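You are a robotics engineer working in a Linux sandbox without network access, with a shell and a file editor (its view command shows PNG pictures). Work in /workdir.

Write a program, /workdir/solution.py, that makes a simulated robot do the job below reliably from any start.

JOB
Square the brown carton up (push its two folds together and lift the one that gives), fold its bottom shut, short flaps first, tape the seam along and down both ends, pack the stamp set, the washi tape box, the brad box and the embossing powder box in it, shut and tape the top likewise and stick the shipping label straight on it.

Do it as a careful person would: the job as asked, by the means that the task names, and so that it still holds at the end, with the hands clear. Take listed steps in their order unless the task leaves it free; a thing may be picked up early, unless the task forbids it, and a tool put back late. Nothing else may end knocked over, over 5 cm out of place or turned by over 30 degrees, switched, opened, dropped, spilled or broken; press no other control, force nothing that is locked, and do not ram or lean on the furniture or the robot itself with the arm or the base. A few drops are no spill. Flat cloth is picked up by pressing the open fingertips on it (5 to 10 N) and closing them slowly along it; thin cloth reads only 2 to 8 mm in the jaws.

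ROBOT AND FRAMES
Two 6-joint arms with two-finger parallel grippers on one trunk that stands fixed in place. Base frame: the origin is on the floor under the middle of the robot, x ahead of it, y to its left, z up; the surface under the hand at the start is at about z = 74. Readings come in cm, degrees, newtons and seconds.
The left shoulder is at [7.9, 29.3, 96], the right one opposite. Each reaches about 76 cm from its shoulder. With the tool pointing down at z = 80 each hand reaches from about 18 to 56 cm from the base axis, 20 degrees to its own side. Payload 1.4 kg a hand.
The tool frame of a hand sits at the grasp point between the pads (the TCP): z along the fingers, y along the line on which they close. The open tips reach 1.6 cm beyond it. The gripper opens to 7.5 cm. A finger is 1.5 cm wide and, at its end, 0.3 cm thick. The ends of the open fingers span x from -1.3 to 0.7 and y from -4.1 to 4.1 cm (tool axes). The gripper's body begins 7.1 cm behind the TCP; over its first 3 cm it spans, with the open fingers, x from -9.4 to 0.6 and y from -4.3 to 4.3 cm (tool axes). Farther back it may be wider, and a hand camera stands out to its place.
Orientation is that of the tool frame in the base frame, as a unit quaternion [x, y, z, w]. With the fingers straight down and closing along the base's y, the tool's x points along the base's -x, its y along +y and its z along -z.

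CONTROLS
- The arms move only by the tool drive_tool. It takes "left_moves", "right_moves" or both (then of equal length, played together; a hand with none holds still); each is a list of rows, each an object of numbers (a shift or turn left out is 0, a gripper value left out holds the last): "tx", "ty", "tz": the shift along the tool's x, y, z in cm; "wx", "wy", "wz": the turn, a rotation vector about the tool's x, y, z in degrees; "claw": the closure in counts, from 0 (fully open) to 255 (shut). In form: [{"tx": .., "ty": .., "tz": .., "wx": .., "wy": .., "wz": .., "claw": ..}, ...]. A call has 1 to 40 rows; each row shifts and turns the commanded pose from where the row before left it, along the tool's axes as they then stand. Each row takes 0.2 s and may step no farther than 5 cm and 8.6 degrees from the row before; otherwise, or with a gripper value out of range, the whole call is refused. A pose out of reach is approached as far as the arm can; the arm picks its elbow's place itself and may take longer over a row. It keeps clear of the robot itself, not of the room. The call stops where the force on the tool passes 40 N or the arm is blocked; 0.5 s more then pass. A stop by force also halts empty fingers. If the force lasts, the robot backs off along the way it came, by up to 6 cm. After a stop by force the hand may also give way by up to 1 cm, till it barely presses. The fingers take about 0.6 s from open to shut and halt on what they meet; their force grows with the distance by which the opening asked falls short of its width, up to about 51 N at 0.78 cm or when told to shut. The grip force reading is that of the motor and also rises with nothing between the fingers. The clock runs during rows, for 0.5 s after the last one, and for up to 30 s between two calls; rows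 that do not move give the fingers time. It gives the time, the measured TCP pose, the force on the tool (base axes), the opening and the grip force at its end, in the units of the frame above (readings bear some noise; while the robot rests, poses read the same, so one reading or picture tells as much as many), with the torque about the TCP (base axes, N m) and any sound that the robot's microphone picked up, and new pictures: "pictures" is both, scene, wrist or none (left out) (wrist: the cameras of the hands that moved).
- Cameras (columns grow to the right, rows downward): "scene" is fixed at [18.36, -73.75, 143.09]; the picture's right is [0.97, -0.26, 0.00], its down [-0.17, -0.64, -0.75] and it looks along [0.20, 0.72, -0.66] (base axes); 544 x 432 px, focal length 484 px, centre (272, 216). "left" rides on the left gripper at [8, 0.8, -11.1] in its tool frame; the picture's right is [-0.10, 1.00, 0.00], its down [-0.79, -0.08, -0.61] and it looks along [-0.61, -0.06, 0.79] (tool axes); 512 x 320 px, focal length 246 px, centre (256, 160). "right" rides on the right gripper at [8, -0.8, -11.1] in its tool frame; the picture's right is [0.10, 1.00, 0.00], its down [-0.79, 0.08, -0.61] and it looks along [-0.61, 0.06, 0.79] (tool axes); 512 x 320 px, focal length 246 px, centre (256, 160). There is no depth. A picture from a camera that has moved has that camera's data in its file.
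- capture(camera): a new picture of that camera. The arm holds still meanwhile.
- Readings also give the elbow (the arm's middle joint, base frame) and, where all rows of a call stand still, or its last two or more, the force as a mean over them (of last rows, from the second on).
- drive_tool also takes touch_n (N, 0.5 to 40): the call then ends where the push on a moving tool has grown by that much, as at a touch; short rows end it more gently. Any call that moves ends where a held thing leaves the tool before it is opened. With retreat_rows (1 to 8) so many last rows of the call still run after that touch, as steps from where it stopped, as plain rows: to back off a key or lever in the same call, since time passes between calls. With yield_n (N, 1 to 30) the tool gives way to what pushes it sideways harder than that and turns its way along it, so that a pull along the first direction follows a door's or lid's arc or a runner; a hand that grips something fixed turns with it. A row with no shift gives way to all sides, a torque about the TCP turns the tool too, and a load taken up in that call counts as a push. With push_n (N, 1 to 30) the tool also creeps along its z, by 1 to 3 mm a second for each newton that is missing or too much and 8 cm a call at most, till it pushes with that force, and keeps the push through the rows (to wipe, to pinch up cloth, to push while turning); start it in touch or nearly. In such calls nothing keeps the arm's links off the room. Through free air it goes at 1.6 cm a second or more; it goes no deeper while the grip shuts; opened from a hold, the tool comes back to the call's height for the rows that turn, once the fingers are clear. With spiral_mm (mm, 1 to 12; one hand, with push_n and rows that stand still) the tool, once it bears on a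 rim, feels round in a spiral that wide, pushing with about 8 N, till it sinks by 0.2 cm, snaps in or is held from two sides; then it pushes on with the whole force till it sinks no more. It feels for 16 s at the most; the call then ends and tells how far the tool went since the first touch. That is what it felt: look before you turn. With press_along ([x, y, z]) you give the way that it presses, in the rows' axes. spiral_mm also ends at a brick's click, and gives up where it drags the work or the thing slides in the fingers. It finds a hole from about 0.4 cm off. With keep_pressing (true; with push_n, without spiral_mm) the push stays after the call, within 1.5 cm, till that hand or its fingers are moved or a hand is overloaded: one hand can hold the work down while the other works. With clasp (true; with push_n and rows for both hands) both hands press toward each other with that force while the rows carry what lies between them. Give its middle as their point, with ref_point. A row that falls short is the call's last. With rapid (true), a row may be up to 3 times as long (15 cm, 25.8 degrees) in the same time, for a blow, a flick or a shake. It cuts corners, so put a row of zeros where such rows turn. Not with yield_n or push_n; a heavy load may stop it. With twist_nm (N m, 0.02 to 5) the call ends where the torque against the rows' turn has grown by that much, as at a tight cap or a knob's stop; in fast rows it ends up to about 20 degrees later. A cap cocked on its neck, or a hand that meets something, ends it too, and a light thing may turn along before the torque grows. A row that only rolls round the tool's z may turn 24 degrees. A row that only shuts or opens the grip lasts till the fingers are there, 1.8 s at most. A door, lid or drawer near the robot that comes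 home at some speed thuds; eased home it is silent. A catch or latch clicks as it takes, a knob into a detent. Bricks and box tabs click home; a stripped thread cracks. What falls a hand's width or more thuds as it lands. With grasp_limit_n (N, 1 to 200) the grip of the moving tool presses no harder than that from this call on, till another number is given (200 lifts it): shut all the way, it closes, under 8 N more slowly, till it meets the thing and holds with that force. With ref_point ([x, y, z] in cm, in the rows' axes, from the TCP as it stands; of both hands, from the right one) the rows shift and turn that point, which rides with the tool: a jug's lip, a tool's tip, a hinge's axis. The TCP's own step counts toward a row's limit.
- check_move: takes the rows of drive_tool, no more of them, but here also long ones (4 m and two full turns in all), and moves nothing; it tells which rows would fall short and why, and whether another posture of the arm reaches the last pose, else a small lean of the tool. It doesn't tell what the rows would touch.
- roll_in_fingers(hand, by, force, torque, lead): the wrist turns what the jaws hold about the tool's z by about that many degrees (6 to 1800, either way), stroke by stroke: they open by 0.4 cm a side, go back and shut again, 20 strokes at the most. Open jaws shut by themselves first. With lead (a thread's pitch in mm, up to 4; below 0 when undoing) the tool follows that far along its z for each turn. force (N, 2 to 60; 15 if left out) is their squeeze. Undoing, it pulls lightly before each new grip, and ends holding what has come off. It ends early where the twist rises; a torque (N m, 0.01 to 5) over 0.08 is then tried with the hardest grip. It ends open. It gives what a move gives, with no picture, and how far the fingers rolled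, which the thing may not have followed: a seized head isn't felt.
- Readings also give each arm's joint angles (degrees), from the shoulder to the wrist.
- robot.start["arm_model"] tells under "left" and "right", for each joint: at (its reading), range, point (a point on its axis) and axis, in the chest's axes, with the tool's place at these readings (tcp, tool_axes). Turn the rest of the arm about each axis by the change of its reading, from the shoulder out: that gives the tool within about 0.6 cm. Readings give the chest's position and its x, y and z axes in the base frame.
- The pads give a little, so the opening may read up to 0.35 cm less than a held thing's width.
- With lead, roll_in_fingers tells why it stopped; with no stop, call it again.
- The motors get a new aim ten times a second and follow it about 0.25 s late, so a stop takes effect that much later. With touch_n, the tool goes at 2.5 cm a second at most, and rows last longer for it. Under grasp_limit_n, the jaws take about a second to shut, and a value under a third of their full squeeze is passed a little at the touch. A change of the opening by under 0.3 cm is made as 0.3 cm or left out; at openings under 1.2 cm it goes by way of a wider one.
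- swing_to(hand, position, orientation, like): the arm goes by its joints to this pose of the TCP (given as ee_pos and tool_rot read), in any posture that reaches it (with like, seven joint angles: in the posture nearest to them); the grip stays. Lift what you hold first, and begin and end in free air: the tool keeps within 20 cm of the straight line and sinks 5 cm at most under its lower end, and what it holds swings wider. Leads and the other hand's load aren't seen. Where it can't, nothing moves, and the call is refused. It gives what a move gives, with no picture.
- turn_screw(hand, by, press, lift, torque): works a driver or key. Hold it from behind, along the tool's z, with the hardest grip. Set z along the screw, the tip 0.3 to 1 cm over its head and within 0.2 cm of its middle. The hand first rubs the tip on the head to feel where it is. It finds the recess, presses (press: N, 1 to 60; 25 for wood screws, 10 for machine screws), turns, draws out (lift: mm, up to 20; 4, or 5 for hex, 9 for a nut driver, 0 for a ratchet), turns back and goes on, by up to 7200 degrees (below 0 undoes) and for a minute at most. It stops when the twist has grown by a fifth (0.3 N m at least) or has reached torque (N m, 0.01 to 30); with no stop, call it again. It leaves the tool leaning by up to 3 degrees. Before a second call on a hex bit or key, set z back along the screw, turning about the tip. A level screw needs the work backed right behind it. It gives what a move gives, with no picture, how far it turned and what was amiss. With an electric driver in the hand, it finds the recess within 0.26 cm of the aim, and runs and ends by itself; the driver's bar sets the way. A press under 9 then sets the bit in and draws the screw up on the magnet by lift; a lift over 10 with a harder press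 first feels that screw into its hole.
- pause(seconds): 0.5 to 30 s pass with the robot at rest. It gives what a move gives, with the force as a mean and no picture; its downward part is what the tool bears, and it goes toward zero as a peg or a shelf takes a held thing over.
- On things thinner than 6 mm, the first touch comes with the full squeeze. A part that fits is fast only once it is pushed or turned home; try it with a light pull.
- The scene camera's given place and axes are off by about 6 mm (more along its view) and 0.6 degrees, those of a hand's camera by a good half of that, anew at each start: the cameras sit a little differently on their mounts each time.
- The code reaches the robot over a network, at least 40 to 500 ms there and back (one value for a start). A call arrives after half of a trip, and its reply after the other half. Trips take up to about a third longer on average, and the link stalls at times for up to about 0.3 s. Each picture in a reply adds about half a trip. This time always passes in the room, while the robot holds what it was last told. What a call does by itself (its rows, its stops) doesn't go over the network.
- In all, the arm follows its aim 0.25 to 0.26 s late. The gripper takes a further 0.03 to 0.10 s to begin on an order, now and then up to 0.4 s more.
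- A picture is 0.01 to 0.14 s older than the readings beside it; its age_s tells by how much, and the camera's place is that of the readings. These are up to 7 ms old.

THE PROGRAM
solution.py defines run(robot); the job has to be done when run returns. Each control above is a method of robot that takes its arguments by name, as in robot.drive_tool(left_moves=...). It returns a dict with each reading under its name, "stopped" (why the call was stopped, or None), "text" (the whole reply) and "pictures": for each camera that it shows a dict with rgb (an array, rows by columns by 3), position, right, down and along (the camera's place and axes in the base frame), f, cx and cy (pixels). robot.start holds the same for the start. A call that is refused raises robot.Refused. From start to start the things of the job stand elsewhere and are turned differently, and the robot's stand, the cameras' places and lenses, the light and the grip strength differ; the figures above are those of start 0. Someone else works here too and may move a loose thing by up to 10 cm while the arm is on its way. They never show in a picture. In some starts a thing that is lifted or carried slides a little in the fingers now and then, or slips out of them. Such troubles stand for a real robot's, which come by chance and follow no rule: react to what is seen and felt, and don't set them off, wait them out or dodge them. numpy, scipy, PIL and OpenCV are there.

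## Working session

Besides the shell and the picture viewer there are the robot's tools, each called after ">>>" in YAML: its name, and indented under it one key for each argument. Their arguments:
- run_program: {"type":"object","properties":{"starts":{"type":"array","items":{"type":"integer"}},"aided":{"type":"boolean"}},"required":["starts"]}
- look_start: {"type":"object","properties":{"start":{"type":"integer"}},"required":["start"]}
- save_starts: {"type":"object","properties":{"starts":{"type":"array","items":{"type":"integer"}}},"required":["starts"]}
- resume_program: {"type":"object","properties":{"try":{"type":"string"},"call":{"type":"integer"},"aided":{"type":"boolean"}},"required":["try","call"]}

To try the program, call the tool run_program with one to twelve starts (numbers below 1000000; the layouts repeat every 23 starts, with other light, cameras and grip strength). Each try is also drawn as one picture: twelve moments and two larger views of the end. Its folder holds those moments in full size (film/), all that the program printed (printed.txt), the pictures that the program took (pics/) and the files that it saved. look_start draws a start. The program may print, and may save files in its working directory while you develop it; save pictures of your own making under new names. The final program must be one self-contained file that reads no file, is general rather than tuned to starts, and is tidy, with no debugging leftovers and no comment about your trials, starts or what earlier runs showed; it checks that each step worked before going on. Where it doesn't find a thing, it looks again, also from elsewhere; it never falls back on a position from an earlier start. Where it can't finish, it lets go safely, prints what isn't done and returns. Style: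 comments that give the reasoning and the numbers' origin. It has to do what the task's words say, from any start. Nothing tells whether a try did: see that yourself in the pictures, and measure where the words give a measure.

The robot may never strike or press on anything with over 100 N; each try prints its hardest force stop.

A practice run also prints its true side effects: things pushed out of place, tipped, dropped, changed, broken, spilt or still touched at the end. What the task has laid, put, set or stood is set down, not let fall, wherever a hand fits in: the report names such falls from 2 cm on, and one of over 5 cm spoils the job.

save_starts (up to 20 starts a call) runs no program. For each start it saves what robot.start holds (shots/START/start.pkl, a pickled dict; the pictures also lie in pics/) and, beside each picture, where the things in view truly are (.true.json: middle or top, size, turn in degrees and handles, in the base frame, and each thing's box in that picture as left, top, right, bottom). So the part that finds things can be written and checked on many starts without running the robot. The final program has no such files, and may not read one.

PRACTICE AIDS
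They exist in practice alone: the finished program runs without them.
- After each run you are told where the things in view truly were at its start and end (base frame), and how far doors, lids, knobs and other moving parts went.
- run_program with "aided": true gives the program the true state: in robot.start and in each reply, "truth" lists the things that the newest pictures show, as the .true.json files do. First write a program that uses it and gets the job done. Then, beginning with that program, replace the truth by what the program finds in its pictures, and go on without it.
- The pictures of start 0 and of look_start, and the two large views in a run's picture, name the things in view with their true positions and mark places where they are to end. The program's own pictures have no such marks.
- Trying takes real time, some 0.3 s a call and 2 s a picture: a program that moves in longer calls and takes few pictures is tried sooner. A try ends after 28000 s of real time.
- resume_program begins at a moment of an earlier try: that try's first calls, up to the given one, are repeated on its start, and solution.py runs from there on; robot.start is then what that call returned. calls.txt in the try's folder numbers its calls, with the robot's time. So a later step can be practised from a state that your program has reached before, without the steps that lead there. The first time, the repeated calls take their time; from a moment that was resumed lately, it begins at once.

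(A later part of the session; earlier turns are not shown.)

```bash
cd /workdir; ls; wc -l src/*; cat exp/e1.py
```

```text
bak
exp
old
pics
runs
shots
solution.py
src
start0
tools
v
   163 src/a_kin.py
   142 src/arm0.py
   348 src/b_arm.py
   135 src/c_things.py
   295 src/d_see.py
    85 src/dev.py
   398 src/e_bench.py
   437 src/f_carton.py
   334 src/g_tape.py
   294 src/h_pack.py
    71 src/i_job.py
   119 src/kin.py
  2821 total
QUIET=('pair',); TIMES=1
def main(b):
    for a in b.arms: a.adrift=False
    t=b.things['brad box']; b.know_carton(); b.fetch(t); b.robot.mark('held',b)
    arm,c=b.right,b.carton
    above, entry, hover, floor = b.slot_aims(c, t)
    b.go({arm: above}, but=[t]); b.check_carton(); b.settle(arm)
    b.peer(b.left,np.array([c.p+c.R@V(-3,-3,8)]),26,36,unit(c.R@V(0,-1,-0.8)),0.15)
    for a,s in ((entry,1.2),(hover,1.2),(hover.toward(floor,0.5),0.8),(floor,0.8)):
        b.move({arm:a},step=s); tell(b,arm); print(c.R.T@(arm.point()-arm.aim.p), c.R.T@arm.push()); snap(b,'left','right'); print(truth_line(b))
    snap(b,'scene')
    b.move({arm:[hover,entry,above]})
    p0=arm.point(); b.realign(arm); print('realign',arm.adrift,arm.point()-p0, b.robot.last['time_s']); tell(b,arm)
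```

```bash
cd /workdir; cat src/h_pack.py
```

```text
# --------------------------------------------------------------------- packing

# For each box: its place in the carton, and the grip (pitch, and how far off its middle) with which the hand
# fits in. The low ones go under the near short flap and the far end stays empty, so both flaps can bend deep.
SLOTS = dict(zip(GOODS, (((2.7, -5.3), (10, 2)), ((-2.9, 1.2), (0, -1)), ((-3.0, -5.9), (18, 0)), ((2.9, 2.6), (-2, -2)))))
SIDE_TILT = 13  # the hand leans to the middle, clear of the long flaps


class PackWork(TapeWork):
    def __init__(self, robot):
        super().__init__(robot)
        self.lifted = []  # the boxes that have been held over the carton
        self.label_stage = "on the feeder"

    @staticmethod
    def box_aim(thing, p, R, way):
        """The fingers 1.9 cm deep on the box's long sides; the jaws straighten a box that lies askew in them."""
        pitch, along, turned = way
        I = R @ Rz(turned)
        return Aim(p + R @ V(along * np.sign(cos(turned)), 0, thing.height - 0.3), I @ Ry(pitch) @ DOWN, O)

    def rate_grip(self, arm, thing, place, way):
        aim = self.box_aim(thing, *thing.on_table(place), way)
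        return self.rate(arm, [aim, backed(aim, 3), backed(aim, 10), aim.moved(7 * Z)], self.obstacles(thing)[1:], (), 6.8)

    def slot_aims(self, carton, thing):
        """From above the flaps down to the floor."""
        (x, y), grip = SLOTS[thing.name]
        length, width, height = thing.solids[0][1]
        z = CARD - HEIGHT / 2 + height / 2 * cos(SIDE_TILT) + width / 2 * sin(SIDE_TILT)
        tilt = np.sign(x) * SIDE_TILT
        return [self.box_aim(thing, carton.p + carton.R @ V(x * across, y * along, z + up), carton.R @ Ry(-lean) @ Rz(90), (*grip, 0))
                for across, along, up, lean in ((0.1, 0.7, 17.5, 22), (0.2, 0.85, 11, 4 + tilt / 3), (1, 1, 5, tilt), (1, 1, 0, tilt))]

    def rate_packing(self, carton):
        """Best where the right hand reaches in and a hand's width is left between the carton and the boxes."""
        goods = [self.things[name] for name in GOODS]
        aims = [aim for thing in goods for aim in self.slot_aims(carton, thing)]
        waiting = [box for thing in goods if thing.p is not None for box in thing.boxes()]
        return min(self.rate(self.right, aims, self.obstacles(self.carton)[1:], (), 5),
                   max(clearance(carton.balls(), waiting) / 4 - 0.5, 0.1))

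    def pick(self, arm, thing, way):
        self.seize(arm, thing, lambda place: self.box_aim(thing, *thing.on_table(place), way), 6.8, thing.solids[0][1][1])
        p, R = arm.aim.pose()
        arm.cargo = np.c_[(thing.boxes()[0].corners() - p) @ R, np.full(8, 0.3)]
        self.put_back = functools.partial(self.set_down, arm, thing, arm.aim, thing.place())
        self.move({arm: arm.aim.moved(7 * Z)})

    def set_down(self, arm, thing, aim, place):
        if arm.width > 1.5:
            self.go({arm: aim.moved(7 * Z)}, but=[thing])
            self.move({arm: aim.moved(1.5 * Z)})
            self.settle(arm)
            self.move({arm: aim.moved(-0.3 * Z)}, step=0.6)
            thing.p, thing.R = thing.on_table(place)
        self.let_go(arm, 6.5)

    def plan_direct(self, thing, place):
        ways = [(*SLOTS[thing.name][1], turned) for turned in (0, 180)]
        return best(ways, lambda way: self.rate_grip(self.right, thing, place, way), 3)

    def grips(self, thing, place):
        """The good ways for either hand to take a box, each with its rating."""
        arms = [arm for arm in self.arms if norm((place - shoulder(arm.sign))[:2]) < 68]
        grips = [(arm, (-pitch, 0, turned + skew)) for skew in (0, 15, -15, 28, -28) for pitch in (0, 15, 30, -15, 45, -30)
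                 for turned in (0, 180) for arm in arms]
        for arm, way in grips:
            rating = self.rate_grip(arm, thing, place, way) - abs(wrap(way[2], 180)) / 25
            if rating > -0.3:
                yield arm, way, rating

    def relay(self, thing):
        """Set a box down where the right hand can take it the way it has to go in; False if there is no way to."""
        start, boxes = thing.place(), self.obstacles(thing)[1:] + STAND
        grips = sorted(self.grips(thing, start), key=lambda g: -min(g[2], 2.5))[:8]
        spots = [V(x, y, TABLE + 2) for x in np.arange(self.near_edge + 5, 58, 2.5) for y in np.arange(-44, start[1] + 12, 2.5)]
        spots = [p for p in spots if grips and clearance(V(*p, 6)[None], boxes) > 0]
        spots.sort(key=lambda p: norm(p[:2] - start[:2]))
        goals = [place for p in spots for place in (V(*p[:2], yaw) for yaw in range(-90, 90, 30))
                 if self.plan_direct(thing, place)[1] > 2]

        def rate(option):
            (arm, way, rating), goal, turned = option
            return min(rating + 1, self.rate_grip(arm, thing, goal, (way[0], 0, turned)))

        option, rating = best(itertools.product(grips, goals, (0, 180)), rate, 2.2)
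        self.note("relay", thing, start, len(goals), len(grips), option and (option[0][0].side, option[0][1:], option[1:]), rating)
        if rating < 0:
            return False
        (arm, way, _), goal, turned = option
        self.park(self.other(arm))
        self.pick(arm, thing, way)
        self.set_down(arm, thing, self.box_aim(thing, *thing.on_table(goal), (way[0], 0, turned)), goal)
        return True

    @staticmethod
    def pull_aim(arm, thing, shift, way, share, up=0.0, force=0.0):
        """The back of the shut fingertips on a box's top, near its trailing edge so that it does not tip."""
        pitch, swing, roll = way
        room = np.array(thing.solids[0][1][:2]) / 2 - 1.2
        p = thing.p + thing.height * Z - unit(shift) * (room / (np.abs(unit(shift) @ thing.R)[:2] + 1e-6)).min()
        out = Rz(math.degrees(math.atan2(*(thing.p - shoulder(arm.sign))[1::-1])) + swing)
        return Aim(p + share * shift + up * Z, out @ Ry(-pitch) @ Rz(roll) @ DOWN, TIP,
                   force * (0.5 * min(share, 1) * unit(shift) - Z))

    def rate_spot(self, thing, place):
        """By the best grip there; a place that is only nearer to the middle of the hands' reach is worth a little, too."""
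        nearer = (norm(thing.p[:2] - (35, -5)) - norm(place[:2] - (35, -5))) / 20
        return max(nearer, best(self.grips(thing, place), lambda grip: grip[2], 2.5)[1])

    def make_room(self):
        """Slide the box that is nearest to the carton farther off."""
        balls = self.carton.balls()

        def gap(thing, place):
            return clearance(balls, [Box(*thing.on_table(place), thing.solids[0][1])])

        goods = [self.things[name] for name in GOODS if self.things[name].p is not None]
        if goods:
            thing = min(goods, key=lambda thing: gap(thing, thing.place()))
            self.watch(thing, self.left)
            self.pull(thing, lambda place: min(self.rate_spot(thing, place), (gap(thing, place) - gap(thing, thing.place())) / 3))

    def pull(self, thing, worth):
        """Slide a box under a fingertip to a place that is worth more."""
        start, boxes = thing.place(), self.obstacles(thing)[1:]
        corners = np.c_[thing.boxes()[0].corners(), np.zeros(8)]
        gap = min(1, clearance(corners, boxes) - 0.2)

        def hand(option):
            shift, arm, way = option
            return self.rate(arm, [self.pull_aim(arm, thing, shift, way, *key) for key in ((0, 0, 4), (1, 0, 4), (0, 6), (1, 6))], boxes)

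        def plan(shift):
            goal = start + shift
            if goal[0] < self.near_edge + 5 or min(clearance(corners + k * V(*shift, 0), boxes) for k in (0.3, 0.6, 1)) < gap:
                return None, -9
            ways = itertools.product([shift], self.arms, itertools.product((25, 40, 55, 65), (0, 30, -30), (90, -90)))
            option, rating = best(ways, hand, 2.5)
            return option, min(rating, worth(goal)) if rating > 0 else rating

        shifts = [Rz(angle) @ V(far, 0, 0) for far in (6, 10, 14) for angle in (180, 150, 210, 120, 240, 90, 270, 60, 300, 30, 330, 0)]
        option, rating = best(map(plan, shifts), lambda plan: plan[1], 2.2)[0]
        self.note("pull", thing, start, option and (option[0], option[1].side, option[2]), rating)
        if rating < 0:
            raise Trouble("the %s is out of reach" % thing.name)
        shift, arm, way = option

        def aim(*key):
            return self.pull_aim(arm, thing, shift, way, *key)

        self.park(self.other(arm))
        self.go({arm: aim(0, 6)}, {arm: 0})
        self.confirm(thing, arm)
        self.move({arm: aim(0, 1.5)})
        self.settle(arm)
        self.move({arm: [aim(0), aim(0, 0, 4), aim(0.2, 0, 4), aim(1, 0, 4), aim(1)]}, step=0.7)
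        self.move({arm: aim(1, 6)})
        thing.p = thing.p + shift

    def fetch(self, thing):
        """Get a box into the right hand."""
        for _ in range(6):
            self.watch(thing, min(self.arms, key=lambda a: norm(shoulder(a.sign) - thing.p)))
            way, rating = self.plan_direct(thing, thing.place())
            if rating > 0.8:
                self.park(self.left)
                return self.pick(self.right, thing, way)
            if not self.relay(thing):
                self.pull(thing, functools.partial(self.rate_spot, thing))
        raise Trouble("the right hand cannot take the " + thing.name)

    def lower(self, thing):
        """Set the box on the carton's floor; if it lands on a neighbour or a flap, try a little beside."""
        arm, carton = self.right, self.carton
        above, entry, hover, floor = self.slot_aims(carton, thing)
        self.go({arm: above}, but=[thing])
        self.check_carton()
        self.lifted.append(thing)
        self.settle(arm)
        self.move({arm: entry}, step=1.2)
        for aside in np.sign(SLOTS[thing.name][0][0]) * V(0, 0.6, -0.6, 1.1):
            self.move({arm: hover.moved(aside * carton.R[:, 0])}, step=1.2)
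            self.settle(arm, within=0.3)
            self.move({arm: floor.moved(aside * carton.R[:, 0])}, step=0.8)
            self.note("slot", thing, carton.R.T @ (arm.point() - arm.aim.p))
            if arm.point()[2] < floor.p[2] + 1.2:
                break
        else:
            self.move({arm: [hover, entry, above]}, step=1.5)
            raise Trouble("the %s does not go down" % thing.name)
        arm.cargo, self.put_back = NOTHING, None
        self.grip({arm: arm.width + 1.1})
        self.move({arm: [hover, entry, above]}, step=1.5)

    def in_carton(self, thing):
        """Whether a third of the box's top, at least, shows through the carton's opening."""
        carton = self.carton
        grid = np.array(list(itertools.product(np.arange(-6.5, 7, 0.5), np.arange(-9.5, 10, 0.5), [3 - HEIGHT / 2])))
        points = carton.p + grid @ carton.R.T
        for attempt in range(4):
            for view in self.peer(self.right, points[::40], 28, 42, lean=0.25) if attempt else self.look(self.right):
                shown = view.shows(thing.name, points) & ~carton.hides(view.eye[0], points, -1)
                self.note("inside", thing, shown.sum() / 4)
                if shown.sum() / 4 > 10:
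                    return True
        return False

    def pack(self, thing):
        self.know_carton()
        if thing not in self.lifted or not self.in_carton(thing):
            self.bring(self.rate_packing, (15, 5, 25), V(40, -20), 0)
            self.fetch(thing)
            self.lower(thing)
            if not self.in_carton(thing):
                raise Trouble("the %s is not in the carton" % thing.name)
        thing.p = None

    # ------------------------------------------------------------------ labelling

    @staticmethod
    def label_aim(p, R, x, z, pitch):
        """The fingers one above the other, pointing along the label."""
        return Aim(p + R @ V(x, 0, z), R @ Ry(-pitch) @ Rz(-90) @ DOWN, O)

    def laying_aims(self, carton):
        """The label hangs from the fingers, so its far end lands first and the hand backs away as it sinks."""
        top, R = carton.p + (HEIGHT / 2 + CARD) * Z, carton.R @ Rz(-90)
        return [self.label_aim(top, R, x, z, 55) for x, z in ((-2.5, 13), (-2.5, 9), (-3, 7), (-4, 5), (-5, 3), (-5.5, 1.6))]

    @staticmethod
    def dab_aim(carton, x, y, up=0.0, force=0.0):
        return Aim(carton.p + carton.R @ V(x, y, HEIGHT / 2 + CARD + up), carton.R @ Ry(-28) @ Rx(10) @ DOWN, TIP, -force * Z)

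    def rate_labelling(self, carton):
        boxes, aims = self.obstacles(self.carton), self.laying_aims(carton)
        return min(self.rate(self.left, aims[::5] + [aims[-1].moved(4 * carton.R[:, 1])], boxes),
                   self.rate(self.right, [self.dab_aim(carton, *key) for key in ((0, -12, 6), (2.5, 4.5), (-2.5, -4.5))], boxes))

    def peel_label(self):
        """Pinch the edge that stands off the feeder, and draw the label off its backing."""
        left, label = self.left, self.label
        self.watch(label, left)

        def pinch(back, up=0.0):
            R = label.R if label.R[0, 0] > 0 else label.R @ Rz(180)
            return self.label_aim(label.p, R, -5.7 - back, 0.4 + up, 62)

        self.go({left: pinch(7, 3.5)}, {left: 3})
        if self.look(left)[0].shows("white", label.p + (CUBE * (9, 6, 0)) @ label.R.T).mean() < 0.5:
            raise Trouble("the label is not where it was")
        self.move({left: pinch(3, 0.6)})
        self.settle(left)
        self.move({left: pinch(0)}, step=0.8)
        self.settle(left)
        self.grip({left: 0})
        self.move({left: [pinch(3, 1.5), pinch(8, 5), pinch(12, 12)]}, step=0.8)
        self.note("peeled", left.width)
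        self.label_stage = "in the hand"
        left.cargo = np.array([(0, 0, z, 4) for z in (4, 8)], float)

    def lay_label(self):
        """It sticks to the lower finger too, so the right hand pins it while the left one lets go."""
        left, right, carton = self.left, self.right, self.carton
        aims = self.laying_aims(carton)
        self.go({left: aims[0].moved(3 * Z), right: self.dab_aim(carton, 0, -14, 6)}, {right: 0}, pace=0.6)
        self.check_carton()
        left.cargo = NOTHING
        self.move({left: aims[0]})
        self.settle(left)
        self.note("hanging")
        self.move({left: aims[1:]}, step=0.7)
        self.note("laid")
        self.move({right: [self.dab_aim(carton, 0, 0, *key) for key in ((4,), (0,), (0, 10))]}, step=1)
        self.grip({left: 1.2})
        self.label_stage = "on the carton"
        self.move({left: [aims[-1].moved(4 * carton.R[:, 1]), aims[-1].moved(8 * carton.R[:, 1] + 5 * Z)]}, step=0.8)
        self.move({right: [self.dab_aim(carton, 0, 0), self.dab_aim(carton, 0, 0, 3)]})
        self.park(left)

    def stick_label(self):
        if self.label_stage == "on the feeder":
            self.bring(self.rate_labelling, (25, 15, 35), V(40, -14))
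            self.peel_label()
        if self.label_stage == "in the hand":
            self.watched or self.watch_carton(self.right)
            self.lay_label()
        # Wiping would drag the carton along, so the label is dabbed down.
        for x, y in ((0, 4.3), (2.3, 4.3), (2.3, -4.3), (-2.3, -4.3), (-2.3, 4.3)):
            self.move({self.right: [self.dab_aim(self.carton, x, y, *key) for key in ((3,), (0,), (0, 7), (0,), (3,))]}, step=1.5)
        self.park(self.right)
```

```bash
cd /workdir; python tools/pics.py 096:2 3 1 607-618; cat tools/pics.py | head -40
```

```text
# pics.py run cols scale call[:cam] ...   (pictures by call number from log.pkl)
import sys,glob,pickle,cv2,numpy as np
r=sys.argv[1].split(':'); L=pickle.load(open(glob.glob(f'/workdir/runs/{int(r[0]):03d}_start'+(r[1] if len(r)>1 else '*')+'/log.pkl')[0],'rb'))
cols=int(sys.argv[2]); s=float(sys.argv[3]); ims=[]
if len(sys.argv)==4: print(' '.join('%d%s'%(e['n'],k[0]) for e in L for k in e['pictures'])); sys.exit()
for a in sys.argv[4:]:
    n,*c=a.split(':'); lo,hi=(n.split('-')*2)[:2]
    for e in L:
        for k,p in e['pictures'].items():
            if int(lo)<=e['n']<=int(hi) and (not c or k[0] in c[0]):
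                i=cv2.imdecode(p['rgb'],1)[...,::-1]; i=cv2.resize(i,None,fx=s,fy=s,interpolation=cv2.INTER_CUBIC if s>1 else cv2.INTER_AREA).copy()
                cv2.putText(i,'%d %s'%(e['n'],k),(3,12),0,.42,(0,255,255),1); ims.append(i)
h=max(i.shape[0] for i in ims); w=max(i.shape[1] for i in ims); M=np.zeros(((len(ims)+cols-1)//cols*h,cols*w,3),'u1')
for k,i in enumerate(ims): r,c=divmod(k,cols); M[r*h:r*h+i.shape[0],c*w:c*w+i.shape[1]]=i
cv2.imwrite('/workdir/v/a.png',M)
```

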